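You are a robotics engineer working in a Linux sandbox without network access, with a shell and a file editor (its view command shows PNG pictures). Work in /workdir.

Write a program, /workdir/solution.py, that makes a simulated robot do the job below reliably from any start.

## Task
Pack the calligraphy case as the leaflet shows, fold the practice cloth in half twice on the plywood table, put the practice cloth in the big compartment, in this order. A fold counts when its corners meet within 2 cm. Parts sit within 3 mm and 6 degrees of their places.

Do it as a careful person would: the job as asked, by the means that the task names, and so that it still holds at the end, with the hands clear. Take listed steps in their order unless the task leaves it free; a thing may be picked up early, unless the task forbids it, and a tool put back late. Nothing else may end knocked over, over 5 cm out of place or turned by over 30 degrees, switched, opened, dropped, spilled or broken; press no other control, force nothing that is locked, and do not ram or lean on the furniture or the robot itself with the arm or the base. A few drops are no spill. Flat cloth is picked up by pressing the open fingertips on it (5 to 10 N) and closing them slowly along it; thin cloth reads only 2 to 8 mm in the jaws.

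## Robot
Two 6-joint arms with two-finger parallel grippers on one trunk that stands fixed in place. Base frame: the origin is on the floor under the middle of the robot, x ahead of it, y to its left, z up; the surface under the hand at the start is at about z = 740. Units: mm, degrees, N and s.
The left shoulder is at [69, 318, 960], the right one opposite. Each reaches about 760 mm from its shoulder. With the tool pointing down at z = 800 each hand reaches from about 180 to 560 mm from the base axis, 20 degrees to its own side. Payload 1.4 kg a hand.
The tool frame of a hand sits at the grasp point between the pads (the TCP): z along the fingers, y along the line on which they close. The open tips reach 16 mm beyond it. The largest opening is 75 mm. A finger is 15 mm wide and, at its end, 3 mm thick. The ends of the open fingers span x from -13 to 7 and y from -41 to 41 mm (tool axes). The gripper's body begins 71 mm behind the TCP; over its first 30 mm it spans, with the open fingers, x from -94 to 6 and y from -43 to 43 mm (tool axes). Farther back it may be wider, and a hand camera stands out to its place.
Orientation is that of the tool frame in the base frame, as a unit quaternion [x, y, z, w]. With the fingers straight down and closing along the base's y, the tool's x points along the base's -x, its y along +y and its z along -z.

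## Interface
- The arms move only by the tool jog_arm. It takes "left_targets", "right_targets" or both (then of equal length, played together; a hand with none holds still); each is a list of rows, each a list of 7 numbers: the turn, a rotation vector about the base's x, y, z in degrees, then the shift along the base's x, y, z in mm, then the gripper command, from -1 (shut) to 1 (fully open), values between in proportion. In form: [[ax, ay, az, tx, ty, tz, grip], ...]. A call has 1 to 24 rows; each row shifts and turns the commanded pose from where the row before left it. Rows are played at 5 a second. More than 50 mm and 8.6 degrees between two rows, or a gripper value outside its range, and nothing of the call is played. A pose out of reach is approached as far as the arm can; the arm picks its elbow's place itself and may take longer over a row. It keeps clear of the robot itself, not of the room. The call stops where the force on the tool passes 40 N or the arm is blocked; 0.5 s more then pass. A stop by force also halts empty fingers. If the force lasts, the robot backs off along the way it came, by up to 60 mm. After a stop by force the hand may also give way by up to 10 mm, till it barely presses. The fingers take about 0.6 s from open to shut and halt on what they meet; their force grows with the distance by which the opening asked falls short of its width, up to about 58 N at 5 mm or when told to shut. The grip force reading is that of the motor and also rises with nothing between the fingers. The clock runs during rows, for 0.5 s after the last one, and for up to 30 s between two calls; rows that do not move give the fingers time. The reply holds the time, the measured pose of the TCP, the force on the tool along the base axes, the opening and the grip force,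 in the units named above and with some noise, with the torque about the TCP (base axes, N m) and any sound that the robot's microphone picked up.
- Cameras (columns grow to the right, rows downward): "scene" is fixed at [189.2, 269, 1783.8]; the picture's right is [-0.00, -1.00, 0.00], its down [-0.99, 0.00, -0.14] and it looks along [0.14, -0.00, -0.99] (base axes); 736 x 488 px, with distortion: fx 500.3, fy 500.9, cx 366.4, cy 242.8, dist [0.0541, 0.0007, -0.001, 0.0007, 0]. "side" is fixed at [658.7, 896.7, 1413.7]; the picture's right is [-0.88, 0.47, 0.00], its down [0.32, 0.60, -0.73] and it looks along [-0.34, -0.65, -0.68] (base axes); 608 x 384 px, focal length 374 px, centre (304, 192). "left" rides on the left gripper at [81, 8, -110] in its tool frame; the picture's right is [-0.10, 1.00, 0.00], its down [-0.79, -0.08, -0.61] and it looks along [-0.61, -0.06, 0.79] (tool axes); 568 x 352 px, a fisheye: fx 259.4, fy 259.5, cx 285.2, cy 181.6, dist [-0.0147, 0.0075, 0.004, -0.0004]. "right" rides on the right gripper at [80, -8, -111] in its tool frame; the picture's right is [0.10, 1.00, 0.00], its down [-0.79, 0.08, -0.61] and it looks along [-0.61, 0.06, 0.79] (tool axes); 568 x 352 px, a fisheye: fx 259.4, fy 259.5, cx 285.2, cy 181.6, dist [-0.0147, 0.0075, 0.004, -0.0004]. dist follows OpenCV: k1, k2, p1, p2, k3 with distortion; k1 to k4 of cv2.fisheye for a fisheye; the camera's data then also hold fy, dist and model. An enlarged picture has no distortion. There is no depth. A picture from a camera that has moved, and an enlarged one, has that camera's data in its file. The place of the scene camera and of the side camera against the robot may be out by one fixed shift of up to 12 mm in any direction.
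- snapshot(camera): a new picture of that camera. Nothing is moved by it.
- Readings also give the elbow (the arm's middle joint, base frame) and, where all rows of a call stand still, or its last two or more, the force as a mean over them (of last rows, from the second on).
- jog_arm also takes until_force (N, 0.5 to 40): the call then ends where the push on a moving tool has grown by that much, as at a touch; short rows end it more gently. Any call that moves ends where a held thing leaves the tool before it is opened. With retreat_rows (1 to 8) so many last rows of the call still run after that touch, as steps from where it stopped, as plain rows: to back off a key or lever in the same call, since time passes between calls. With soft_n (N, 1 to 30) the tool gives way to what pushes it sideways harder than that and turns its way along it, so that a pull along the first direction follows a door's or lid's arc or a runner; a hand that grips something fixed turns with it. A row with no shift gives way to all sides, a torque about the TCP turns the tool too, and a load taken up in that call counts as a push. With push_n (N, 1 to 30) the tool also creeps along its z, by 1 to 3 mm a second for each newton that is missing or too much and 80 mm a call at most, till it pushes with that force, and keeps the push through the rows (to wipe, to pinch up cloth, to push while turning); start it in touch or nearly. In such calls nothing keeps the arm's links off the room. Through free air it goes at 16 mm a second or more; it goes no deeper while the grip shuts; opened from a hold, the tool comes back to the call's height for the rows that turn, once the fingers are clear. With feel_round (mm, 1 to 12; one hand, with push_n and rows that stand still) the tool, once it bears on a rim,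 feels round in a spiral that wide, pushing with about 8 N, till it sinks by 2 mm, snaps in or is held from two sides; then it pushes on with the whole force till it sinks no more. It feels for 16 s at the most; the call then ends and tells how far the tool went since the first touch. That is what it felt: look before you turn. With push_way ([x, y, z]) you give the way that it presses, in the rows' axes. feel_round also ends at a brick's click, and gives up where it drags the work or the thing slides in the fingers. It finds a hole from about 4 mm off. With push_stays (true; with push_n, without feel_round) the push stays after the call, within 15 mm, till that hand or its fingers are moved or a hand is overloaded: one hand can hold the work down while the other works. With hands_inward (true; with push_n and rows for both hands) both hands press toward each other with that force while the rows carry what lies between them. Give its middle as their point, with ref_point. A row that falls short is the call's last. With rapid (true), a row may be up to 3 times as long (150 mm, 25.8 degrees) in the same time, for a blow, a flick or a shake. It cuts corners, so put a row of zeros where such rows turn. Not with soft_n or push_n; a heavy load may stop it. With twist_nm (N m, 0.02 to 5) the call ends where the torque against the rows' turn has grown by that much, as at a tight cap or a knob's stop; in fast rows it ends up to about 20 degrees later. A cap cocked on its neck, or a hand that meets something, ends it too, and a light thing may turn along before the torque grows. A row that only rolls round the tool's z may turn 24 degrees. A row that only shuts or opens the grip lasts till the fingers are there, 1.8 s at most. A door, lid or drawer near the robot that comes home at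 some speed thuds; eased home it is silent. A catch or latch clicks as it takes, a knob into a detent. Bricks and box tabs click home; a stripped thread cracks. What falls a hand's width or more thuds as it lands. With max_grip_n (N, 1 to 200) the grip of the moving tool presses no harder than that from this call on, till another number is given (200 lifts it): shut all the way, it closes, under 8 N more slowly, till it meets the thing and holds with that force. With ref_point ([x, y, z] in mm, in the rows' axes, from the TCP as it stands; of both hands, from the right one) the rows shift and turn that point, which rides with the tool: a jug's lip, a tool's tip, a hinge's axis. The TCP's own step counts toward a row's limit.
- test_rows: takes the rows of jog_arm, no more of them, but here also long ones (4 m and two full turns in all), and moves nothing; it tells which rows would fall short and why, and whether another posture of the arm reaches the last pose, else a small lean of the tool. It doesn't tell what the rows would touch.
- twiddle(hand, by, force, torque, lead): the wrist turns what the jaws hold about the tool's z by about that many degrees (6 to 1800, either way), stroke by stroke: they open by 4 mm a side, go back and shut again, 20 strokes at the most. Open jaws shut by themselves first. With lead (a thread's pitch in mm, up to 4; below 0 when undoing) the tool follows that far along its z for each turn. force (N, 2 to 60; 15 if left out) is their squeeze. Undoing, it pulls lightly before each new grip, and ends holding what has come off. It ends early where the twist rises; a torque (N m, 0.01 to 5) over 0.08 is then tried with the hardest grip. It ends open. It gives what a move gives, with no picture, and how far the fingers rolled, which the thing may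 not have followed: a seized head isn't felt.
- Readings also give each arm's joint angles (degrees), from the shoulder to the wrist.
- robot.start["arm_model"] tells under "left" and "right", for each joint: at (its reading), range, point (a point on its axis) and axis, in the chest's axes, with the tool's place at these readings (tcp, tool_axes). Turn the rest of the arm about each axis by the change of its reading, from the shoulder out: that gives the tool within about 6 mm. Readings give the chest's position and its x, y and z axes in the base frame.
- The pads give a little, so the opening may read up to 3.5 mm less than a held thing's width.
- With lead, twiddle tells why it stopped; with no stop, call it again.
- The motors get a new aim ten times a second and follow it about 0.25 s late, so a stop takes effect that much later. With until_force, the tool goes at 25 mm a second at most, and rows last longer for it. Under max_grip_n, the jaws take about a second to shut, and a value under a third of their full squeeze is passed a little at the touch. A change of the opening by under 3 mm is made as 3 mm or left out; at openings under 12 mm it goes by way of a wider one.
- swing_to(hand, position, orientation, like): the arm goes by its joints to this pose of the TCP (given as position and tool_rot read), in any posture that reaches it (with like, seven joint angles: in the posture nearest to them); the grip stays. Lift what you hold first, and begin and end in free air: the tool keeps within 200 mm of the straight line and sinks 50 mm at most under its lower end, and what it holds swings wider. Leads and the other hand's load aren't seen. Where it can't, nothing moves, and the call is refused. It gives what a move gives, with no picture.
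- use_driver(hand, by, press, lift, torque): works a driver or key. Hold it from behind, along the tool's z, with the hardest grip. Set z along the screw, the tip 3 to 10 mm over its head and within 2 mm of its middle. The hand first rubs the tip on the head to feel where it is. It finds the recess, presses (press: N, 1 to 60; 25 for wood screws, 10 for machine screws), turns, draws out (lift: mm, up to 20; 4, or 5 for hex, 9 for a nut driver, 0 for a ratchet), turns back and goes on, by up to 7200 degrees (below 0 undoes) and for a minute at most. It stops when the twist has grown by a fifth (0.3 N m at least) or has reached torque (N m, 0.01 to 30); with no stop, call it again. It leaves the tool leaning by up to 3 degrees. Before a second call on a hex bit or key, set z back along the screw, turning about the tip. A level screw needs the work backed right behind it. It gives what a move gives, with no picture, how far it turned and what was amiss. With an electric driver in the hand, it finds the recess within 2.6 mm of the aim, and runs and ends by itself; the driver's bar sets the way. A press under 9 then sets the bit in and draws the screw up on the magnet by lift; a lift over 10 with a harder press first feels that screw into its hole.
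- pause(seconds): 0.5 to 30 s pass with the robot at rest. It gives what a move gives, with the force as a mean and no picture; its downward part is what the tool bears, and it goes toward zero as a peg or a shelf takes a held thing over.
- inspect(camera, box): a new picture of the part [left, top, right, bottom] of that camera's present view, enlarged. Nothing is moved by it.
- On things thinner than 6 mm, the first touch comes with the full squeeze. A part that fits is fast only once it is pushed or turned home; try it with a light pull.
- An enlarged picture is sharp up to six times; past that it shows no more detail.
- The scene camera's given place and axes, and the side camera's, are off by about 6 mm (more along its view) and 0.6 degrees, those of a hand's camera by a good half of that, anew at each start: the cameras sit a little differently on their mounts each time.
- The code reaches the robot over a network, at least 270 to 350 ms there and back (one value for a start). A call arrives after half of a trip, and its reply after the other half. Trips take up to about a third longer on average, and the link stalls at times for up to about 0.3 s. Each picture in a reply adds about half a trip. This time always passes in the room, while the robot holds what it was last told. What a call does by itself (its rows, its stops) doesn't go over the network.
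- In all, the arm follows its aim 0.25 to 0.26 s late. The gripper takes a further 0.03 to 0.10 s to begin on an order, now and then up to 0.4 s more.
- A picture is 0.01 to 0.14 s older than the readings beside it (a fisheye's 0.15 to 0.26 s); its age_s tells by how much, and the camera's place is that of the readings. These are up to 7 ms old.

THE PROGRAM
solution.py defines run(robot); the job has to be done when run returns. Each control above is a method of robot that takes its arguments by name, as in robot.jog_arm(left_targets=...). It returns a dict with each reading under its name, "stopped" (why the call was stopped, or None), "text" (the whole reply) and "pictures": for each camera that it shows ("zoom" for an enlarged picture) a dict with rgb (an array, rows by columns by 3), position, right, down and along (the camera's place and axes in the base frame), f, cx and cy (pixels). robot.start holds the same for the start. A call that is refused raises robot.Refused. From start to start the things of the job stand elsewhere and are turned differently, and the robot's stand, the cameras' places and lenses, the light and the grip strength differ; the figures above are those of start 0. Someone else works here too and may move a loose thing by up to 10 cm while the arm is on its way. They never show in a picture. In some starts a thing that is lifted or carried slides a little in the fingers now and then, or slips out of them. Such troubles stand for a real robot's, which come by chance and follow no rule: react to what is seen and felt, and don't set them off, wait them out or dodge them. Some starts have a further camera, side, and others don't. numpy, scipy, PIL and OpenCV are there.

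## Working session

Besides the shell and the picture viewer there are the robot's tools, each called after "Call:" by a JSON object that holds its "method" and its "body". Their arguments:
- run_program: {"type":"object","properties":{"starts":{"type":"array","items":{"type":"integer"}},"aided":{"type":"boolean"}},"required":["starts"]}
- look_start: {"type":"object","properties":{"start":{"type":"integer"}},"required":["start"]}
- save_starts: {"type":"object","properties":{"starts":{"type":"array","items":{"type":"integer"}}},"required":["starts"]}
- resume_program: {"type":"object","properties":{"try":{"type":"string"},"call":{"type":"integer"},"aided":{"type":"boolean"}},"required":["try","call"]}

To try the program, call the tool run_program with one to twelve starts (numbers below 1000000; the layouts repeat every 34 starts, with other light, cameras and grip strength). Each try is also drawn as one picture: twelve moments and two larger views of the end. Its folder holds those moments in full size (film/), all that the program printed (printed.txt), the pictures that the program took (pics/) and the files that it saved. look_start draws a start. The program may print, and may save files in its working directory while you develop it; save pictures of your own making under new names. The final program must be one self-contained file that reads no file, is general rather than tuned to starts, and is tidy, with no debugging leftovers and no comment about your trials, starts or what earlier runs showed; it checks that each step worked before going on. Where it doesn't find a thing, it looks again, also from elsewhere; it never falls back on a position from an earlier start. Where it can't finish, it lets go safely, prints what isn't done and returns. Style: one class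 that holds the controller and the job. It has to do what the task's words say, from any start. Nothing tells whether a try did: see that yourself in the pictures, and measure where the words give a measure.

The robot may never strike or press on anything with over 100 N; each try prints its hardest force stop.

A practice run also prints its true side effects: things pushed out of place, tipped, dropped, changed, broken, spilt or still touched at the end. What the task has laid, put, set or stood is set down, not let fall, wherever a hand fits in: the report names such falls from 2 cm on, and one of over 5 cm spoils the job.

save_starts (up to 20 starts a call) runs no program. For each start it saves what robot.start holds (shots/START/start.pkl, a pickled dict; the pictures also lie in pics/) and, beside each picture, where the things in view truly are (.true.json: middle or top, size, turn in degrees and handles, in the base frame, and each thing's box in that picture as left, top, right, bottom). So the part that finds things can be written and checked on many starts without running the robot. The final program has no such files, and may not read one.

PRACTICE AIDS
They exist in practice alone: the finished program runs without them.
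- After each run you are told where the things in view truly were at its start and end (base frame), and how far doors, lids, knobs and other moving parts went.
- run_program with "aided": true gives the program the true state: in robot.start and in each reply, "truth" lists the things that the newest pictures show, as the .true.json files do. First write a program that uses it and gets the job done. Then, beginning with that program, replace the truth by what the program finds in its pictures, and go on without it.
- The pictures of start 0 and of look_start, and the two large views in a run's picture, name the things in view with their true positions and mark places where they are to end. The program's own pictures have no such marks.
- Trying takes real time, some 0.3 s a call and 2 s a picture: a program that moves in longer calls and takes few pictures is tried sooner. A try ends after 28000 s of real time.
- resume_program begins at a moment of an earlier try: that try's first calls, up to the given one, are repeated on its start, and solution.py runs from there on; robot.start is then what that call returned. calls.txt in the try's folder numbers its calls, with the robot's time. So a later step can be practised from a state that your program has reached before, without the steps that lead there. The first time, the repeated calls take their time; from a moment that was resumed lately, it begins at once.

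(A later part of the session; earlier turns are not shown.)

```bash
cd /workdir; cat src/60_parts*
```

```text
    # -------------------------------------------------------------------------------- planning moves

    def seats(self, part):
        """Every pose in which the part would be packed."""
        base = self.case.pose if part.base is None else squared(part.base.pose, UP)
        packed = [other for other in self.parts if other.packed and other.name == part.name]
        spins = turn(Z, np.arange(0, 360, 360 / (part.symmetry or 12)))
        return np.array([base @ seat @ spin for seat in part.seats for spin in spins
                         if all(norm(origin(base @ seat) - origin(o.pose)) > 20
                                for o in packed if o is not part)])

    def misfit(self, part, pose):
        """The seat nearest to a pose, how far the pose is beside it at most, above it and along it."""
        seats = self.seats(part)
        if not part.symmetry:
            seats = seats[:1] @ turn(Z, heading((inverse(seats[0]) @ pose)[:3, 0]))
        points = part.shape.points[part.shape.points[:, 2] < 12 - part.height / 2 + 0.1]
        off = apply(pose, points) - apply(seats, points)
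        k = norm(off).max(1).argmin()
        return Record(seat=seats[k], beside=norm(off[k, :, :2]).max(), above=off[k, :, 2].max(),
                      along=abs((inverse(seats[k]) @ pose)[X, 3]))

    def stops(self, part, field):
        """Free, level places where the part can be set down on its way, and what each costs.

        A squat part may also be set down leaning; it then settles by itself.
        """
        floors = [(self.case.pose @ shift(COMPARTMENT + (x, y, 0)), 0, 0)
                  for x in (-65, 0, 65) for y in (-35, 0, 40)]
        if len(part.stances) > 1:
            floors += [(self.board.pose @ shift((x, y, BOARD_TOP)), 0, 5)
                       for x, y in ((-110, -60), (-20, -60), (70, -60), (110, 40))]
        elif not part.drop:
            floors += [(floors[k][0], 20, 40) for k in (4, 7)]
        poses, costs = [], []
        for floor, lean, cost in floors:
            for number, stance in enumerate(part.stances):
                for pose in turn(Y, lean) @ turn(Z, np.arange(0, 360, 30)) @ stance:
                    poses.append(floor @ grounded(part, pose, 0))
                    costs.append(cost + 5 * number)
        poses = np.array(poses)
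        free = headroom(widened(field, 8), apply(poses, part.skin[::3])).min(1) > -1
        return poses[free], np.array(costs, float)[free]

    def strain(self, hand, T, spans, field):
        """What it costs to open or close the fingers at tool poses; infinite where it cannot be."""
        tilt = angle_between(T[..., :3, 2], -UP)
        spans = np.broadcast_to(np.ceil(spans), tilt.shape)
        margin, room, cramped = np.full((3, *tilt.shape), -1.0)
        near = (tilt < 66) & (spans < 67)
        margin[near] = np.minimum(self.reach_margin(hand, T[near]),
                                  self.reach_margin(hand, lift(14) @ T[near]))
        for span in np.unique(spans[margin > 2]):
            points, keep_off = hand_points(span, 10)
            chosen = np.argwhere((margin > 2) & (spans == span))
            for chunk in np.array_split(chosen, 1 + len(chosen) // 2000):
                index = tuple(chunk.T)
                placed = apply(T[index], points)
                room[index] = (headroom(field, placed) - keep_off).min(1)
                cramped[index] = np.maximum(0, 195 - placed[..., 0].min(1))
        cost = 0.1 + (tilt / 12) ** 2 + np.maximum(0, 10 - margin) + 2 * np.maximum(0, 2 - room)
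        return np.where(room > 0, cost + cramped / 2, np.inf)

    def ways_askew(self, part, hand, onward, field):
        """A few ways to take a part that no square grasp suits, with their costs."""
        ways = []
        for grasp, cost in zip(part.grasps, onward):
            T = part.pose @ grasp.pose
            if np.isfinite(cost) and T[2, 2] < -0.5 and abs(T[2, 1]) < 0.5:
                poses, costs = askew(part, grasp)
                costs = costs + cost + self.strain(hand, poses, grasp.width, field)
                ways += [(c, pose, grasp) for c, pose in zip(costs, poses) if np.isfinite(c)]
        found = []
        for cost, pose, grasp in sorted(ways, key=lambda way: way[0]):
            entry = straddled(part, grasp, pose)
            if entry and np.isfinite(self.strain(hand, part.pose @ entry.pose[None], entry.span, field)):
                found.append(Record(cost=cost, hand=hand, grasp=grasp, entry=entry))
            if len(found) == 30:
                break
        return found

    def plan(self, part):
        """The first grasp on the cheapest way to the part's seat, by way of stops; None without one."""
        part.pose, field = in_stance(part), self.obstacles(part)
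        stops, tolls = self.stops(part, field)
        seats = lift(part.drop) @ self.seats(part)
        poses = np.concatenate([stops, seats, part.pose[None]])
        holds, spans, prices = (np.array([getattr(grasp, key) for grasp in part.grasps])
                                for key in ('pose', 'span', 'cost'))
        strains = {hand: self.strain(hand, poses[:, None] @ holds, spans, field) + prices
                   for hand in SIDE}
        strains['left'][len(stops):-1] = np.inf
        strains['right'][len(stops):-1] *= np.where(prices < 10, 4, np.inf)
        to_go = np.r_[np.full(len(stops), np.inf), np.zeros(len(seats))]
        for _ in range(4):
            onward = {hand: (strain[:-1] + to_go[:, None]).min(0) for hand, strain in strains.items()}
            totals = np.array([strains[hand] + onward[hand] for hand in SIDE])
            to_go[:len(stops)] = totals[:, :len(stops)].min((0, 2)) + tolls + 25
        ways = [Record(cost=cost, hand=hand, grasp=grasp, entry=grasp)
                for hand, costs in zip(SIDE, totals[:, -1])
                for grasp, cost in zip(part.grasps, costs) if np.isfinite(cost)]
        if len(ways) < 3:
            for hand in SIDE:
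                ways += self.ways_askew(part, hand, onward[hand] + prices + 10, field)
        for way in sorted(ways, key=lambda way: way.cost + 12 * part.missed.count((way.hand, id(way.grasp))))[:25]:
            T = part.pose @ way.entry.pose
            if self.allowed(way.hand, T, self.approach(way.hand, part, T)):
                return Record(**vars(way), source=part.pose, to_go=to_go, stops=len(stops),
                              places=inverse(self.case.pose) @ poses[:-1])
        return None

    def destination(self, part, plan):
        """The best place for the part as the hand now holds it, and whether that is its seat."""
        places, field = self.case.pose @ plan.places, self.obstacles(part)
        for hold, slack in ((inverse(self.arms[plan.hand].hold), 2.5), (plan.grasp.pose, 0)):
            costs = self.strain(plan.hand, lift(slack) @ places @ hold, plan.grasp.width, field)
            costs[plan.stops:] *= np.inf if plan.hand == 'left' or plan.grasp.cost >= 10 else 4
            costs += np.minimum(plan.to_go, 1000)
            for k in np.argsort(costs)[:np.isfinite(costs).sum()]:
                if self.allowed(plan.hand, places[k] @ hold):
                    return places[k], k >= plan.stops
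        return plan.source, False

    def drags(self, part):
        """Shifts that would bring a part off what it leans on and to a freer place, the best first."""
        field, ground = self.obstacles(part), height_field([*self.bodies(part), self.leaflet, self.trunk])
        feet = apply(part.pose, part.skin) * (1, 1, 0)
        feet[:, 2] = 1 - headroom(ground, feet).max()
        holds, spans = (np.array([getattr(grasp, key) for grasp in part.grasps]) for key in ('pose', 'span'))
        found = []
        for length, bearing in zip(*grid((45, 70, 95), range(0, 360, 20))):
            step = apply(turn(Z, bearing), (length, 0, 0))
            caught = (headroom(ground, feet + np.linspace(0, 1, 11)[:, None, None] * step) < 0).sum(1)
            if not caught[-1] and np.diff(caught).max() <= 0 and self.on_table(feet[::20] + step):
                goal = settled(part, shift(step) @ squared(part.pose, UP), field)
                cost = min(self.strain(hand, goal @ holds, spans + 6, field).min() for hand in SIDE)
                found.append((min(cost, 99) + length / 30 + norm(origin(goal - self.board.pose)) / 15, step))
        return [step for _, step in sorted(found, key=lambda pair: pair[0])]

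    def plan_rake(self, part):
        """A hand and the tool poses with which its shut fingertips drag the part to a freer place."""
        field, (points, keep_off) = self.obstacles(part), hand_points(0)
        level = squared(part.pose, UP)
        height = apply(level, part.shape.points)[:, 2].max() - level[2, 3]
        top = origin(part.pose) + (height - 3 * part.hollow) * UP
        bearing, tilt, spin = grid(range(0, 360, 20), range(0, 56, 6), range(0, 360, 30))
        tools = turn(Z, bearing) @ turn(Y, -tilt) @ turn(Z, spin) @ DOWN @ lift(-16)
        for step in self.drags(part)[:12]:
            ways, options = shift(top + np.outer((0, 0.5, 1), step))[:, None] @ tools, []
            room = (headroom(field, apply(ways, points)) - keep_off).min((0, 2))
            for hand in SIDE:
                margin = np.minimum(self.reach_margin(hand, ways).min(0), self.reach_margin(hand, lift(15) @ ways[0]))
                cost = (tilt / 12) ** 2 + np.maximum(0, 8 - margin) + np.maximum(0, 8 - room)
                cost += np.maximum(0, 195 - apply(ways[0], points)[..., 0].min(1)) / 2
                options += [(cost[k], hand, ways[:, k]) for k in np.flatnonzero((margin > 2) & (room > 2))]
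            for _, hand, way in sorted(options, key=lambda option: option[0])[:30:3]:
                if self.allowed(hand, *way[::-1]):
                    return hand, way
        raise RuntimeError(f'no hand can reach the {part.name} where it lies')

    def opening(self, T, width, field):
        """The widest gap, of a few, with which the fingers fit round the part at this tool pose."""
        for extra in (24, 18, 14):
            points, keep_off = hand_points(width, extra + 2)
            if width + extra <= 75 and (headroom(field, apply(lift(1.5) @ T, points)) > keep_off).all():
                return width + extra
        return min(width + 10, 75)

    # -------------------------------------------------------------------------------- handling parts

    def take_turn(self, hand):
        self.park('left' if hand == 'right' else 'right', 20)

    def approach(self, hand, part, T):
        """The pose above a grasp from which the fingers go down round the part."""
        above = shift(headroom_needed(part, T) * unit(UP - T[2, 1] * T[:3, 1])) @ T
        return above if self.reach_margin(hand, above) > 1 else lift(14) @ T

    def run_up(self, hand, T, above):
        """A pose about at one above another, from which every joint has some way to go."""
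        errors = self.arms[hand].errors
        links, start = true_links(hand, np.array([T, above]), errors)
        way = np.nan_to_num(start - links)
        way = np.where(way < 0, -1, 1) * np.maximum(np.abs(way), (0.6, 0.6, 0.6, 0.8, 0.8, 1.0))
        start = true_pose(hand, links + way, errors)
        return start if self.reach_margin(hand, start) > -1 else T

    def nudge(self, hand, turns):
        """A way by which the joints turn that far, each with some run-up."""
        end = self.links(hand) + turns
        start = end - np.sign(turns) * np.maximum(np.abs(turns), 0.6)
        return true_pose(hand, np.array([start, end]), self.arms[hand].errors)

    def measure_hold(self, hand, view, fresh=False, resting=False):
        """Fit the pose of the held part in the hand. False if it is not seen there.

        One picture hardly tells depth. So a part that rests keeps its height, and one that is no
        longer fresh in the hand can only have slipped up or down; a brush, only along itself.
        A brush's pitch does not count: it pivots level as it is laid down.
        """
        arm = self.arms[hand]
        part, tool = arm.held, self.tool(hand)
        others, expected, fits = self.bodies(part), tool @ arm.hold, []
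        if hardly_seen(part, expected):
            return True
        tips = squared(tool @ lift(10), UP, -tool[:3, Z])
        pitches = (0,) if part.drop or part.shape.polished else (0, 12, -12)
        across, down = fresh or part.drop, not (resting or part.drop)
        for spread, slips in ((0.5 + fresh, [(0, 0)]), (4, grid(pitches, (0, 1)))):
            spreads = [0.7 + 0.3 * fresh, 0.05 if part.drop else 1 + spread if resting else 3 * spread,
                       0.7 + 0.8 * fresh, spread if across else 0.15, 0.4 + 0.2 * fresh,
                       spread if down else 0.15 + 0.25 * fresh]
            for pitch, slide in np.reshape(slips, (2, -1)).T:
                part.pose = tips @ turn(Y, pitch) @ inverse(tips) @ expected
                prior = unknown(part, doubt_about(part.pose, tips, spreads), expected)
                if slide:
                    axis = tips[:3, X if across else Z]
                    way = project(view, origin(part.pose) + axis) - project(view, origin(part.pose))
                    slid = best_slide(view, [part], 24, others, 4) @ way / max(way @ way, 0.5)
                    part.pose = shift(slid * axis) @ part.pose
                fit = align([view], [part], [prior], [9, 6, 4, 3, 2] if spread > 2 else [5, 3, 2], others, 3)
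                fits.append(Record(edges=fit.share[0] - 0.08 * len(fits[:1]), pose=part.pose))
            if fits[0].edges > 0.8:
                break
        best = max(fits, key=lambda fit: fit.edges)
        part.pose = best.pose if best.edges > 0.4 else expected
        arm.hold = inverse(tool) @ part.pose
        return best.edges > 0.4

    def holds(self, hand, width):
        return width - 5 < self.arms[hand].gap < width + 4

    def close_in(self, hand, T, above, gap, slack):
        """Line open fingers up within slack, and go down to a grasp. False if they are not there."""
        for _ in range(3):
            self.move({hand: [self.run_up(hand, above, lift(10) @ above), above]}, 6,
                      {hand: gap / 37.5 - 1}, learn=True)
            if norm(origin(self.tool(hand) - above)[:2]) < slack:
                break
        self.move({hand: T}, 6)
        if self.tool(hand)[2, 3] > T[2, 3] + 1.2:
            self.move({hand: T}, 6)
        return norm(origin(self.tool(hand) - T)) < 5

    def pick(self, part, plan):
        """Take up a part. False if it was not as planned, and the hand is empty."""
        hand, grasp, entry = plan.hand, plan.grasp, plan.entry
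        arm, field = self.arms[hand], self.obstacles(part)
        self.take_turn(hand)
        hover = self.raised(hand, part.pose @ entry.pose, HOVER)
        views = [self.look_aside(hand, hover)] if part.doubtful else []
        if not self.travel(hand, hover, max(entry.span + 14, 45)):
            part.missed.append((hand, id(grasp)))
            return False
        self.cross_check(part, [*views, self.inspect_part(hand, part)], 5)
        if part.pose is None:
            return False
        part.pose = nearest_twin(part, plan.source)
        T, change = part.pose @ entry.pose, untwist(inverse(plan.source) @ part.pose)
        if (norm(change[:3]) > 12 or norm(change[3:]) > 10
                or np.isinf(self.strain(hand, lift(0.7) @ T[None], entry.span, field))):
            return False
        gap = self.opening(T, entry.span, field)
        if self.close_in(hand, T, self.approach(hand, part, T), gap, (gap - entry.span) / 6):
            self.set_gap(hand, grasp.width - 1, 3 if entry is grasp else 8)
            self.set_gap(hand, 0, 2)
        rolled = part.shape.polished and (arm.gap > 16.6) != (grasp.width > 17)
        if rolled or not self.holds(hand, grasp.width):
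            if self.holds(hand, grasp.width):
                part.pose = part.pose @ turn(X, 90)
            else:
                part.missed.append((hand, id(grasp)))
            self.release(hand, gap)
            self.inspect_part(hand, part, 0.8)
            return False
        view = self.look(hand)
        hold = inverse(self.tool(hand)) @ part.pose
        hold = squared(hold, np.array([0.0, 1, 0]), hold[:3, :3] @ grasp.pose[:3, 1])
        arm.held, arm.hold = part, shift((0, -apply(hold, origin(grasp.pose))[1], 0)) @ hold
        self.measure_hold(hand, view, fresh=True, resting=entry is grasp)
        return True

    def release(self, hand, gap):
        """Open the fingers to a gap and lift the hand clear."""
        arm = self.arms[hand]
        if arm.held:
            arm.held.pose = self.tool(hand) @ arm.hold
        arm.grip, arm.held = max(arm.grip, (arm.gap - 4) / 37.5 - 1), None
        arm.leads = (arm.leads + LEADS) / 2
        self.set_gap(hand, gap, 4)
        here = self.tool(hand)
        self.move({hand: [self.raised(hand, here, height) for height in (12, HOVER + 10)]}, 10)

    def set_down(self, hand, T):
        """Lower the held part onto a floor, with the tool at this pose."""
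        near = self.raised(hand, T, 7)
        for _ in range(2):
            if not self.move({hand: [self.run_up(hand, near, lift(10) @ near), near]}, 7, learn=True):
                return
            if norm(origin(self.tool(hand) - near)) < 3:
                break
        for depth in (1.5, 3, 5):
            if not self.move({hand: lift(-depth) @ T}, 3) or self.tool(hand)[2, 3] < T[2, 3] + 1:
                return

    def aim(self, hand, part, seat):
        """The turns of shoulder and wrist that put the held part on its pocket's rim, centred.

        Also gives how many mm a degree of each joint moves the part.
        """
        arm = self.arms[hand]
        links = self.links(hand) + np.vstack([np.zeros(6), 0.1 * np.eye(6)])
        poses = inverse(seat) @ true_pose(hand, links, arm.errors) @ arm.hold
        foot = part.height / 2 * UP
        miss = np.c_[apply(poses, -foot) + foot - part.depth * UP,
                     part.radius * poses[:, 1, 0] if part.symmetry else links[:, 5] - links[0, 5]]
        slope, turns, used = (miss[1:] - miss[0]) / 0.1, np.zeros(6), [1, 3, 4, 5]
        turns[used] = np.linalg.solve(slope[used].T, -miss[0])
        return turns, norm(slope)

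    def insert(self, hand, part):
        """Line the held part up over its seat and lower it in. False if it did not go in.

        The joints stick and slip, so the fewer move, the better the aim: the wrist alone lines
        the part up, and the shoulder alone takes it past the rim.
        """
        arm, shoulder_only = self.arms[hand], np.eye(6)[1]
        for _ in range(5):
            seat = self.misfit(part, part.pose).seat
            T = lift(part.depth) @ seat @ inverse(arm.hold)
            if self.reach_margin(hand, T) < 1:
                return False
            links = true_links(hand, T, arm.errors)
            per_mm = shoulder_only * np.degrees(1 / levers(hand, links, origin(arm.hold))[1])
            T = true_pose(hand, links + 6.5 * per_mm, arm.errors)
            path = [self.run_up(hand, T, lift(10) @ T), T]
            for nudge in range(9):
                if not self.move({hand: path}, 5, learn=True):
                    return False
                view = self.look(hand)
                if not view.placed or not self.measure_hold(hand, view):
                    return False
                turns, reach = self.aim(hand, part, seat)
                wrong = np.abs(turns) * reach > (0.8 if part.drop else 0.4) + 0.04 * nudge
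                lost = abs(turns[1] / per_mm[1] + 6.5) > 6
                wrong[1] = False
                if lost or not wrong.any():
                    break
                path = self.nudge(hand, turns * wrong)
            if lost or np.abs(turns * reach)[3:].max() > 1.6:
                continue
            past_rim = true_pose(hand, self.links(hand) + turns * shoulder_only - 2.5 * per_mm, arm.errors)
            if not self.move({hand: [past_rim, lift(part.drop - 2) @ seat @ inverse(arm.hold)]}, 3):
                return False
            self.measure_hold(hand, self.look(hand))
            fit = self.misfit(part, part.pose)
            if fit.above < max(part.drop + 2.5, 0.65 * part.depth) and fit.beside < 2.4:
                return True
        return False

    def check_seat(self, hand, part):
        """Measure a part in its pocket from two sides."""
        view = self.inspect_part(hand, part)
        self.cross_check(part, [view, self.look_aside(hand, self.tool(hand))], 1.5)

    def slide(self, part):
        """Draw a brush along its pocket, held by the upper half that stands out of it."""
        hand, arm, field = 'right', self.arms['right'], self.obstacles(part)
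        seat = self.misfit(part, part.pose).seat
        part.pose = nearest_twin(part, seat)
        poses = lift(part.drop) @ seat @ np.array([grasp.pose for grasp in part.grasps])
        T = poses[self.strain(hand, poses, 12, field).argmin()]
        gap = self.opening(T, 12, field)
        self.take_turn(hand)
        self.travel(hand, self.raised(hand, T, 25), gap)
        if self.look(hand).placed and self.close_in(hand, lift(-0.5) @ T, lift(8) @ T, gap, 2):
            self.set_gap(hand, 11, 3)
            self.set_gap(hand, 0, 2)
        if self.holds(hand, 12) and self.look(hand).placed:
            arm.held, arm.hold = part, inverse(self.tool(hand)) @ part.pose
            for _ in range(5):
                turns, reach = self.aim(hand, part, lift(part.pose[2, 3] - seat[2, 3] - part.depth) @ seat)
                wrong = (np.abs(turns) * reach > 0.6) & np.isin(np.arange(6), (3, 4))
                if not wrong.any() or not self.move({hand: self.nudge(hand, turns * wrong)}, 5, learn=True):
                    break
                self.look(hand)
        self.release(hand, gap)
        part.pose = shift(origin(part.pose - seat) * (1, 1, 0)) @ seat
        self.check_seat(hand, part)

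    def carry(self, part, plan):
        """Bring the held part to its seat or to a stop on the way, and let go of it there.

        A part that lay badly in its pocket goes to a stop first, to be taken afresh.
        """
        hand, arm, width = plan.hand, self.arms[plan.hand], plan.grasp.width
        plan.to_go[plan.stops:] += 100 * (self.misfit(part, part.pose).beside < 15)
        self.move({hand: [self.raised(hand, self.tool(hand), height) for height in (8, HOVER)]}, 8)
        for _ in range(4):
            if not self.holds(hand, width):
                break
            place, final = self.destination(part, plan)
            hover = self.raised(hand, place @ inverse(arm.hold), HOVER - 10 + final * part.depth)
            if not self.travel(hand, hover):
                continue
            view = self.look(hand)
            if not view.placed:
                self.survey()
                continue
            self.measure_hold(hand, view)
            if self.reach_margin(hand, place @ inverse(arm.hold)) < 1:
                continue
            if not final:
                self.set_down(hand, place @ inverse(arm.hold))
            elif not self.insert(hand, part):
                plan.to_go[plan.stops:] += 40
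                self.move({hand: self.raised(hand, self.tool(hand), 20)}, 8)
                continue
            if self.holds(hand, width):
                self.release(hand, self.opening(self.tool(hand), width, self.obstacles(part)))
                if final:
                    part.pose = self.misfit(part, part.pose).seat
                    self.check_seat(hand, part)
                else:
                    self.inspect_part(hand, part)
                return
        if self.holds(hand, width):
            raise RuntimeError(f'the {part.name} could not be set down')
        self.release(hand, 75)
        part.pose = None

    def rake(self, part):
        """Drag a part that is hard to take to a freer place, the shut fingertips in it or pressed on it."""
        hand, way = self.plan_rake(part)
        self.take_turn(hand)
        self.travel(hand, self.raised(hand, way[0], HOVER), 0)
        before = origin(part.pose)
        self.inspect_part(hand, part)
        if part.pose is None or norm(origin(part.pose) - before) > 10:
            return
        way = shift(origin(part.pose) - before) @ way
        self.move({hand: [lift(15) @ way[0], lift(8) @ way[0]]}, 8)
        self.move({hand: way[0]}, 3, press=0 if part.hollow else 7)
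        self.move({hand: way[1:]}, 8, press=0 if part.hollow else 7)
        self.move({hand: [self.raised(hand, self.tool(hand), height) for height in (18, HOVER + 15)]}, 8)
        part.pose = shift(origin(way[-1] - way[0])) @ part.pose
        part.missed, part.doubtful = [], True
        view = self.inspect_part(hand, part)
        if part.pose is not None:
            self.cross_check(part, [view, self.look_aside(hand, self.tool(hand))], 5)

    def put_down(self, hand):
        """Lower whatever a hand holds onto what is under it, and let go."""
        arm = self.arms[hand]
        if arm.held or arm.grip < -0.9:
            points = hand_points(arm.gap)[0]
            if arm.held:
                points = np.vstack([points, apply(arm.hold, arm.held.skin)])
            room = headroom(self.obstacles(arm.held), apply(self.tool(hand), points)).min()
            if room > 2:
                self.move({hand: self.raised(hand, self.tool(hand), 1 - room)}, 8)
            self.release(hand, min(arm.gap + 16, 75))

    def advance(self, part):
        """Take a part one step nearer to its seat."""
        plan = self.plan(part)
        if plan is None or len(part.missed) > 2:
            self.rake(part)
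        elif self.pick(part, plan):
            part.missed, part.doubtful = [], False
            self.carry(part, plan)
        else:
            part.doubtful = not part.drop

    def pack(self, part):
        troubles = slides = 0
        for _ in range(20):
            if part.pose is None:
                self.seek(part)
            fit = self.misfit(part, part.pose)
            part.packed = (fit.beside < 2.8 and fit.above < min(3.5, 0.55 * part.depth + 0.4 * slides)
                           and not (part.drop and fit.along > 1.5 + 0.2 * slides))
            if part.packed:
                return
            try:
                if part.drop and fit.beside < 4 + fit.along < 16 and slides < 5:
                    slides += 1
                    self.slide(part)
                else:
                    self.advance(part)
            except RuntimeError:
                troubles += 1
                if troubles > 3:
                    raise
                for hand in SIDE:
                    self.put_down(hand)
                self.survey()
        raise RuntimeError(f'the {part.name} would not go into its place')
```

```bash
cd /workdir; cat src/70_cloth*; cat src/90_run.py
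```

```text
    # ------------------------------------------------------------------------- planning the cloth

    def keep_out(self):
        return np.maximum(self.obstacles(), widened(height_field([self.trunk]), 12))

    def postures(self, hand, tips, spin, field, earlier, gap):
        """The best tool poses that have the fingertips at a frame, with their costs and angles.

        Where the hand takes hold, open by gap, it has no earlier angles and does not roll. Later it
        keeps near its first tilt, so as not to twist the cloth.
        """
        tilt, roll = grid(np.arange(-45, 46, 5), np.arange(-60, 61, 5) if earlier else [0])
        T = tips @ turn(Y, roll) @ fingertips(spin, tilt)
        margin = np.minimum(self.reach_margin(hand, T), self.reach_margin(hand, lift(12) @ T))
        cost = (tilt / (20 if earlier else 10)) ** 2 + (roll / 12) ** 2 + np.maximum(0, 9 - margin)
        if earlier:
            cost += ((tilt - earlier[0][0]) / 9) ** 2 + norm((np.c_[tilt, roll] - earlier[-1]) / 20) ** 2
        best = np.flatnonzero(margin > 2.5)
        best = best[cost[best].argsort()[:80]]
        points, keep_off = hand_points(0, 26 if earlier else gap + 8)
        room = (headroom(field, apply(T[best], points)) - 0.55 * keep_off)[:, points[:, 2] < -12].min(1, initial=99)
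        cost, best = (cost[best] + np.maximum(0, 6 - room))[room > 0], best[room > 0]
        return Record(poses=T[best], costs=cost, angles=np.c_[tilt, roll][best])

    def solo(self, hand, frames, field, spins=(90, -90), angles=()):
        """The cheapest way for a hand to hold a crease through its frames; without angles, to scoop it first."""
        best = Record(cost=np.inf)
        for spin in spins:
            plan = Record(cost=0, frames=frames, path=[], angles=list(angles))
            for frame in frames:
                options = self.postures(hand, frame, spin, field, plan.angles, 12)
                plan.cost += options.costs.min(initial=np.inf)
                if plan.cost >= best.cost:
                    break
                plan.angles.append(options.angles[options.costs.argmin()])
                plan.path.append(options.poses[options.costs.argmin()])
            best = min(best, plan, key=lambda plan: plan.cost)
        return best

    def duet(self, frames, field):
        """The cheapest way for both hands to pinch a crease and hold it through its frames."""
        best = Record(cost=np.inf)
        for spins in ((90, 90), (90, -90)):
            plan = Record(cost=0, frames=frames, paths={hand: [] for hand in SIDE}, angles={hand: [] for hand in SIDE})
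            for frame in frames:
                left, right = both = [self.postures(hand, frame @ shift((0, SIDE[hand] * SPAN / 2, 0)), spin, field,
                                                    plan.angles[hand], PINCH_GAP) for hand, spin in zip(SIDE, spins)]
                room = clearance(left.poses, right.poses)
                costs = np.where(room > 8, left.costs[:, None] + right.costs + np.maximum(0, 35 - room) / 2, np.inf)
                plan.cost += costs.min(initial=np.inf)
                if plan.cost >= best.cost:
                    break
                for hand, options, k in zip(SIDE, both, np.unravel_index(costs.argmin(), costs.shape)):
                    plan.angles[hand].append(options.angles[k])
                    plan.paths[hand].append(options.poses[k])
            best = min(best, plan, key=lambda plan: plan.cost)
        return best

    def lies_free(self, spine, field):
        """Whether the once folded cloth would lie on bare table with its spine there."""
        points = apply(spine, np.c_[(*grid(np.linspace(-10, 185, 16), np.linspace(-150, 150, 20)), np.full(320, 3.0))])
        return headroom(field, points).min() > 0 and self.on_table(points)

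    def plan_folds(self):
        """Choose the place for the folds, and the hands' ways through both of them."""
        hold, field, case, options = middle_line(self.cloth), self.keep_out(), self.case.pose, []
        for x, y in zip(*grid(np.arange(250, 440, 20), (345, 365, 375, 385))):
            spine = shift((x, case[Y, 3] + y, TABLE + 1))
            if self.lies_free(spine @ shift((-15, 0, 0)), field):
                frames = np.array([*hoisting(hold, laying(spine)[0]), *laying(spine)])
                flip = self.solo('left', turning_over(spine), field, [90], [(0, 0)])
                hems = apply(laying(spine)[0], [(0, -140, 0), (0, 140, 0)]) + (35, 0, -165)
                cost = (2 * flip.cost + ((x + 70 - case[X, 3]) / 40) ** 2 + (385 - y) / 20 + 30 * (y < 360)
                        + np.maximum(0, -headroom(field, hems)).max() / 2)
                options.append(Record(cost=cost + self.duet(frames[[0, -8, -1]], field).cost,
                                      spine=spine, frames=frames))
        for option in sorted(options, key=lambda option: option.cost):
            plan = self.duet(option.frames, field)
            if np.isfinite(plan.cost + option.cost):
                plan.flip = self.solo('left', turning_over(option.spine), field, [90], plan.angles['left']).path
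                return plan
        raise RuntimeError('the arms cannot both reach the cloth')

    def plan_tow(self, crease, deeper=0):
        """The right hand's way with the folded cloth. It takes that as flatly as the case allows."""
        field = self.keep_out()
        for roll in (60, 56, 52, 46):
            plan = self.solo('right', towing(crease, self.case.pose, SCOOP_DEPTH + deeper, roll), field)
            plan.cost += 60 - roll
            if np.isfinite(plan.cost):
                break
        return plan

    # --------------------------------------------------------------------------- handling the cloth

    def find_cloth(self, stowed=False):
        """Measure the cloth from above, with the arms out of the way; failing that, from the left hand."""
        trace = partial(cloth_outline, table=self.table, grain=21 if stowed else 7,
                        blanked=[self.leaflet, *self.bodies(self.case if stowed else None)])
        for hand in SIDE:
            self.park(hand, 50)
        points = trace(self.scene_view())
        if points is not None:
            close = trace(self.scene_view(origin(cloth_shape(points).frame), 700))
            points = points if close is None else close
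        for y in (95, 360) if stowed else (360, 200):
            if points is None:
                self.travel('left', self.gaze('left', apply(self.case.pose, (-60, y, 0)), 230, tilt=-5), 75)
                points = trace(self.look('left'))
        if points is None:
            raise RuntimeError('the cloth was not found')
        self.cloth = cloth_shape(points)

    def apart(self, poses, height):
        """The hands' poses that much higher, and as much farther from each other."""
        away = unit((origin(poses['left'] - poses['right'])) * (1, 1, 0))
        return {hand: self.raised(hand, shift(SIDE[hand] * height / 2 * away) @ T, height)
                for hand, T in poses.items()}

    def rise(self, height, pace=6):
        self.move({hand: lift(height) @ self.tool(hand) for hand in SIDE}, pace)

    def pressing(self, hand, count):
        """Commands, one a row, that bring a hand at rest to press down with its fingertips."""
        arm = self.arms[hand]
        lever, lead = levers(hand, arm.q, 16 * UP), backward(hand, arm.command) - arm.q
        wanted = (np.where(lever > 0, *LEADS) * np.minimum(np.abs(lever) / 60, 1)
                  - np.degrees(PRESS * lever / 1000 / STIFFNESS))
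        rows = np.arange(count)
        leads = lead + np.outer(np.minimum((rows + 1) / 3, 1), wanted - lead)
        return lift(0.3 * (rows % 2)) @ forward(hand, arm.q + leads)

    def rub(self, gap):
        """Bring the fingers of both hands slowly to a gap while their tips press down."""
        gaps = {hand: arm.gap for hand, arm in self.arms.items()}
        done = np.r_[0, 0, 0, np.linspace(0, 1, 2 + int(max(abs(now - gap) for now in gaps.values()) / 6))]
        self.send({hand: self.pressing(hand, len(done)) for hand in SIDE},
                  {hand: np.clip((now + (gap - now) * done) / 37.5 - 1, -1, 1) for hand, now in gaps.items()})

    def set_gaps(self, gap, rows):
        """Open or shut both hands over so many rows, with the arms at rest."""
        for _ in range(3):
            if self.send({hand: np.repeat(arm.command[None], rows + 1, 0) for hand, arm in self.arms.items()},
                         {hand: np.interp(np.arange(rows + 1), (-1, rows - 1), (arm.grip, gap / 37.5 - 1))
                          for hand, arm in self.arms.items()}):
                return

    def print_under(self, hand, crease, lines, gathers=(0,)):
        """How the cloth's middle lies to a hand's fingertips, with the step that would lead there."""
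        view, tool = self.hand_view(hand), self.tool(hand)
        tip = apply(tool, 16 * UP) - 5.6 * abs(tool[2, 0]) * UP
        frame = shift(tip - origin(crease)) @ crease @ turn(Z, 90 + 90 * SIDE[hand])
        found = print_offset(view, frame, lines, gathers)
        edge = edge_distance(view, frame)
        found.miss = np.array([found.offset, 0 if edge is None else MARGIN - edge])
        found.step = shift(frame[:3, :2] @ found.miss)
        return found

    def straddle(self, crease, poses):
        """Press both hands' open fingertips down about the cloth's middle line, and give their poses."""
        for attempt in range(4):
            self.move({hand: [lift(14) @ T, lift(8) @ T] for hand, T in poses.items()}, 6)
            self.move(poses, 4)
            self.send({hand: self.pressing(hand, 4) for hand in SIDE})
            found = {hand: self.print_under(hand, crease, (0, 79)) for hand in SIDE}
            better = {hand: found[hand].step @ T for hand, T in poses.items()}
            if (max(np.abs(middle.miss).max() for middle in found.values()) <= 2.5 or attempt == 3
                    or any(self.reach_margin(hand, lift([0, 25]) @ T).min() < -1 for hand, T in better.items())):
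                return poses
            self.rise(10)
            poses = better

    def hover(self, poses, gap):
        """Bring open hands to their poses over the cloth. False if that has been moved meanwhile."""
        there = True
        for hand, T in poses.items():
            self.travel(hand, T, gap)
            there &= still_there(self.look(hand), self.cloth)
        return there

    def descend(self, poses):
        self.move({hand: [self.raised(hand, T, 40), lift(20) @ T] for hand, T in poses.items()}, 10, learn=True)

    def holding(self, *hands):
        """Whether there is cloth between the shut fingers of these hands."""
        return all(self.arms[hand].gap > 1 for hand in hands)

    def pinch(self, crease, poses, most):
        """Pinch up a pleat along the cloth's middle with both hands, and lift it a little.

        False, with the hands off it, if the pleat is uneven or gathers more than the most. The
        fingers stop pressing before they shut, or it would snap through and draw in cloth.
        """
        self.descend(poses)
        poses = self.straddle(crease, poses)
        self.rub(21)
        self.rise(1.5, 4)
        self.set_gaps(0, 1)
        pleats = [self.print_under(hand, crease, (79, 158), np.arange(10, 50)) for hand in SIDE]
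        if all(abs(pleat.offset) < 5 and 18 < pleat.gather <= most for pleat in pleats):
            self.move({hand: [lift(2) @ self.tool(hand), lift(25) @ poses[hand]] for hand in SIDE}, 8)
            if self.holding(*SIDE):
                return True
            self.move({hand: lift(3) @ poses[hand] for hand in SIDE}, 8)
        self.set_gaps(PINCH_GAP, 3)
        self.rise(30, 10)
        return False

    def smooth(self):
        """Press both hands on one half of the cloth and draw it away from the middle till all is flat."""
        field, crease = self.keep_out(), middle_line(self.cloth)
        beyond = apply(crease, [(225, y, 2) for y in (-130, 0, 130)])
        outward = headroom(field, beyond).min() > 0 and crease[X, 3] < self.case.pose[X, 3]
        for side in (1, -1) if outward else (-1, 1):
            plan = self.duet(crease @ shift(np.outer((55, 85, 115), (side, 0, 0))), field)
            if np.isfinite(plan.cost):
                poses = {hand: path[0] for hand, path in plan.paths.items()}
                self.hover(self.apart(poses, 80), PINCH_GAP)
                self.descend(poses)
                self.move(poses, 4, press=5)
                self.move({hand: path[1:] for hand, path in plan.paths.items()}, 10, press=5)
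                self.rise(30, 10)
                return

    def let_go(self, hand):
        """Open the fingers and draw them back from the cloth."""
        self.move({hand: lift(5) @ self.tool(hand)}, 6)
        self.set_gap(hand, 20, 3)
        back = lift(6) @ self.tool(hand) @ lift(-28)
        self.move({hand: [back, self.raised(hand, back, 70)]}, 12)

    def take_up(self):
        """Get the open cloth by its middle with both hands, and give the plan for its folds."""
        for attempt in range(8):
            self.find_cloth()
            if attempt and self.cloth.size[X] < CLOTH[X] - 5:
                self.smooth()
                self.find_cloth()
            plan = self.plan_folds()
            poses = {hand: path[0] for hand, path in plan.paths.items()}
            if self.hover(self.apart(poses, 80), PINCH_GAP) or attempt > 1:
                if self.pinch(plan.frames[0], poses, 24 if attempt < 5 else 30):
                    return plan
        raise RuntimeError('the cloth could not be pinched up evenly')

    def fold(self):
        """Hang the cloth from its middle and drag it down flat; then turn its left half over."""
        plan = self.take_up()
        self.move({hand: path[2:-7] for hand, path in plan.paths.items()}, 18)
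        self.note(self.robot.pause(seconds=1.5))
        self.move({hand: path[-7:] for hand, path in plan.paths.items()}, 8)
        if not self.holding(*SIDE):
            raise RuntimeError('the cloth slipped from the fingers')
        self.let_go('right')
        self.park('right', 30)
        self.move({'left': plan.flip[:-2]}, 12)
        self.move({'left': plan.flip[-2:]}, 5)
        self.let_go('left')
        self.find_cloth()
        self.check_quarter('on the table')

    def check_quarter(self, where):
        if (np.sort(self.cloth.size)[::-1] > CLOTH / 2 + 22).any():
            print(f'The corners of the cloth do not meet {where}.')

    def turn_round(self, angle, goal):
        """Press the left fingertips on the folded cloth, turn it by an angle and slide it to a place.

        False, with the cloth untouched, if that has been moved.
        """
        steps, middle = np.linspace(0, 1, 13), origin(self.cloth.frame)
        places = shift(middle + np.outer(np.minimum(2 * steps, 1), goal - middle) + 3 * UP)
        paths = [places @ turn(Z, spin + angle * steps) @ fingertips(0, 0)
                 for spin in (-90, -75, -105, -120, -60, -135)]
        path = max(paths, key=lambda path: min(self.reach_margin('left', path).min(), 8))
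        if not self.hover({'left': self.raised('left', path[0], 60)}, 75):
            return False
        self.move({'left': lift([25, 8]) @ path[0]}, 10)
        self.move({'left': path[0]}, 3, press=5)
        self.move({'left': path[1:]}, 24, press=5)
        self.move({'left': lift([10, 50]) @ self.tool('left')}, 10)
        return True

    def present(self):
        """Turn the folded cloth's thick crease toward the case, where the right hand reaches it."""
        place = np.array([self.cloth.frame[X, 3], self.case.pose[Y, 3] + 408, TABLE + 1])
        goal = place + min(((x, y, 0) for x, y in zip(*grid((0, -25, -50, -75, 25), (0, -20)))), key=lambda step: (
            self.plan_tow(shift(place + step + (10, -68, 0)) @ turn(Z, 90)).cost + norm(step) / 4))
        half_turn = 180
        for _ in range(4):
            if self.turn_round(half_turn - skew(self.cloth), goal):
                half_turn = 0
            self.find_cloth()
            if not half_turn and abs(skew(self.cloth)) < 15 and norm(origin(self.cloth.frame) - goal) < 35:
                return
        raise RuntimeError('the folded cloth could not be turned toward the case')

    def scoop(self, plan):
        """Take a crease by its faces, one finger under it and one over it. False if that fails.

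        The hand goes on while it shuts, so that the upper finger comes straight down and does not
        drag the top layer along.
        """
        way, gaps = unit(plan.frames[0][:3, X] * (1, 1, 0)), np.linspace(SCOOP_GAP, 0, 10)
        slant, heights = abs(plan.path[0][:3, Y] @ way), np.interp(gaps, (0, 14, SCOOP_GAP), (5, 1, 0))
        T, *shutting = (skimming(shift(-gap / 2 * slant * way) @ plan.path[0], gap, height)
                        for gap, height in zip(gaps, heights))
        over, high, low, near, close = (shift(up * UP - back * way) @ T
                                        for back, up in ((24, 0), (20, 25), (16, 12), (12, 5), (6, 1)))
        if not self.hover({'right': self.raised('right', over, 70)}, SCOOP_GAP):
            return False
        self.move({'right': [high, low, near]}, 10, learn=True)
        self.move({'right': [close, T]}, 5)
        self.move({'right': shutting}, grips={'right': gaps / 37.5 - 1})
        self.set_gap('right', 0)
        if self.holding('right'):
            self.move({'right': [lift(2) @ self.tool('right'), plan.path[1]]}, 8)
            if self.holding('right'):
                return True
            self.move({'right': lift(2) @ T}, 8)
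        self.set_gap('right', SCOOP_GAP, 3)
        self.move({'right': [near, self.raised('right', near, 70)]}, 10)
        return False

    def stow(self):
        """Draw the folded cloth into the big compartment by its thick crease."""
        self.present()
        for deeper in (0, 3, 6, 9, 9):
            crease = crease_between(*near_side(self.cloth, self.cloth.frame @ turn(Z, 90), (-40, 40)))
            plan = self.plan_tow(crease, deeper)
            if not np.isfinite(plan.cost):
                raise RuntimeError('the right hand cannot reach the folded cloth')
            if self.scoop(plan):
                break
            self.find_cloth()
        else:
            raise RuntimeError('the folded cloth could not be taken')
        self.move({'right': plan.path[2:]}, 8)
        self.let_go('right')
        self.find_cloth(stowed=True)
        if (np.abs(apply(inverse(self.case.pose), self.cloth.points) - COMPARTMENT)[:, :2] > (126, 94)).any():
            raise RuntimeError('the cloth lies over the wall of the compartment')
        self.check_quarter('in the compartment')

    # ------------------------------------------------------------------------------- the whole job

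    def withdraw(self):
        """Set down whatever a hand still holds, open both and take them clear."""
        for hand in SIDE:
            self.put_down(hand)
        for hand in SIDE:
            self.park(hand, 50)

    def do(self):
        """Work through the steps; where one fails, let go and tell what is left."""
        steps = [('find the case and the parts', self.prepare),
                 *((f'pack the {part.name}', partial(self.pack, part)) for part in self.parts),
                 ('fold the cloth twice', self.fold),
                 ('put the cloth in the big compartment', self.stow)]
        try:
            while steps:
                steps[0][1]()
                steps.pop(0)
        except (RuntimeError, self.robot.Refused) as trouble:
            print(f'Stopped: {trouble}. Not done: {", ".join(name for name, _ in steps)}.')
        self.withdraw()


def run(robot):
    Job(robot).do()
```

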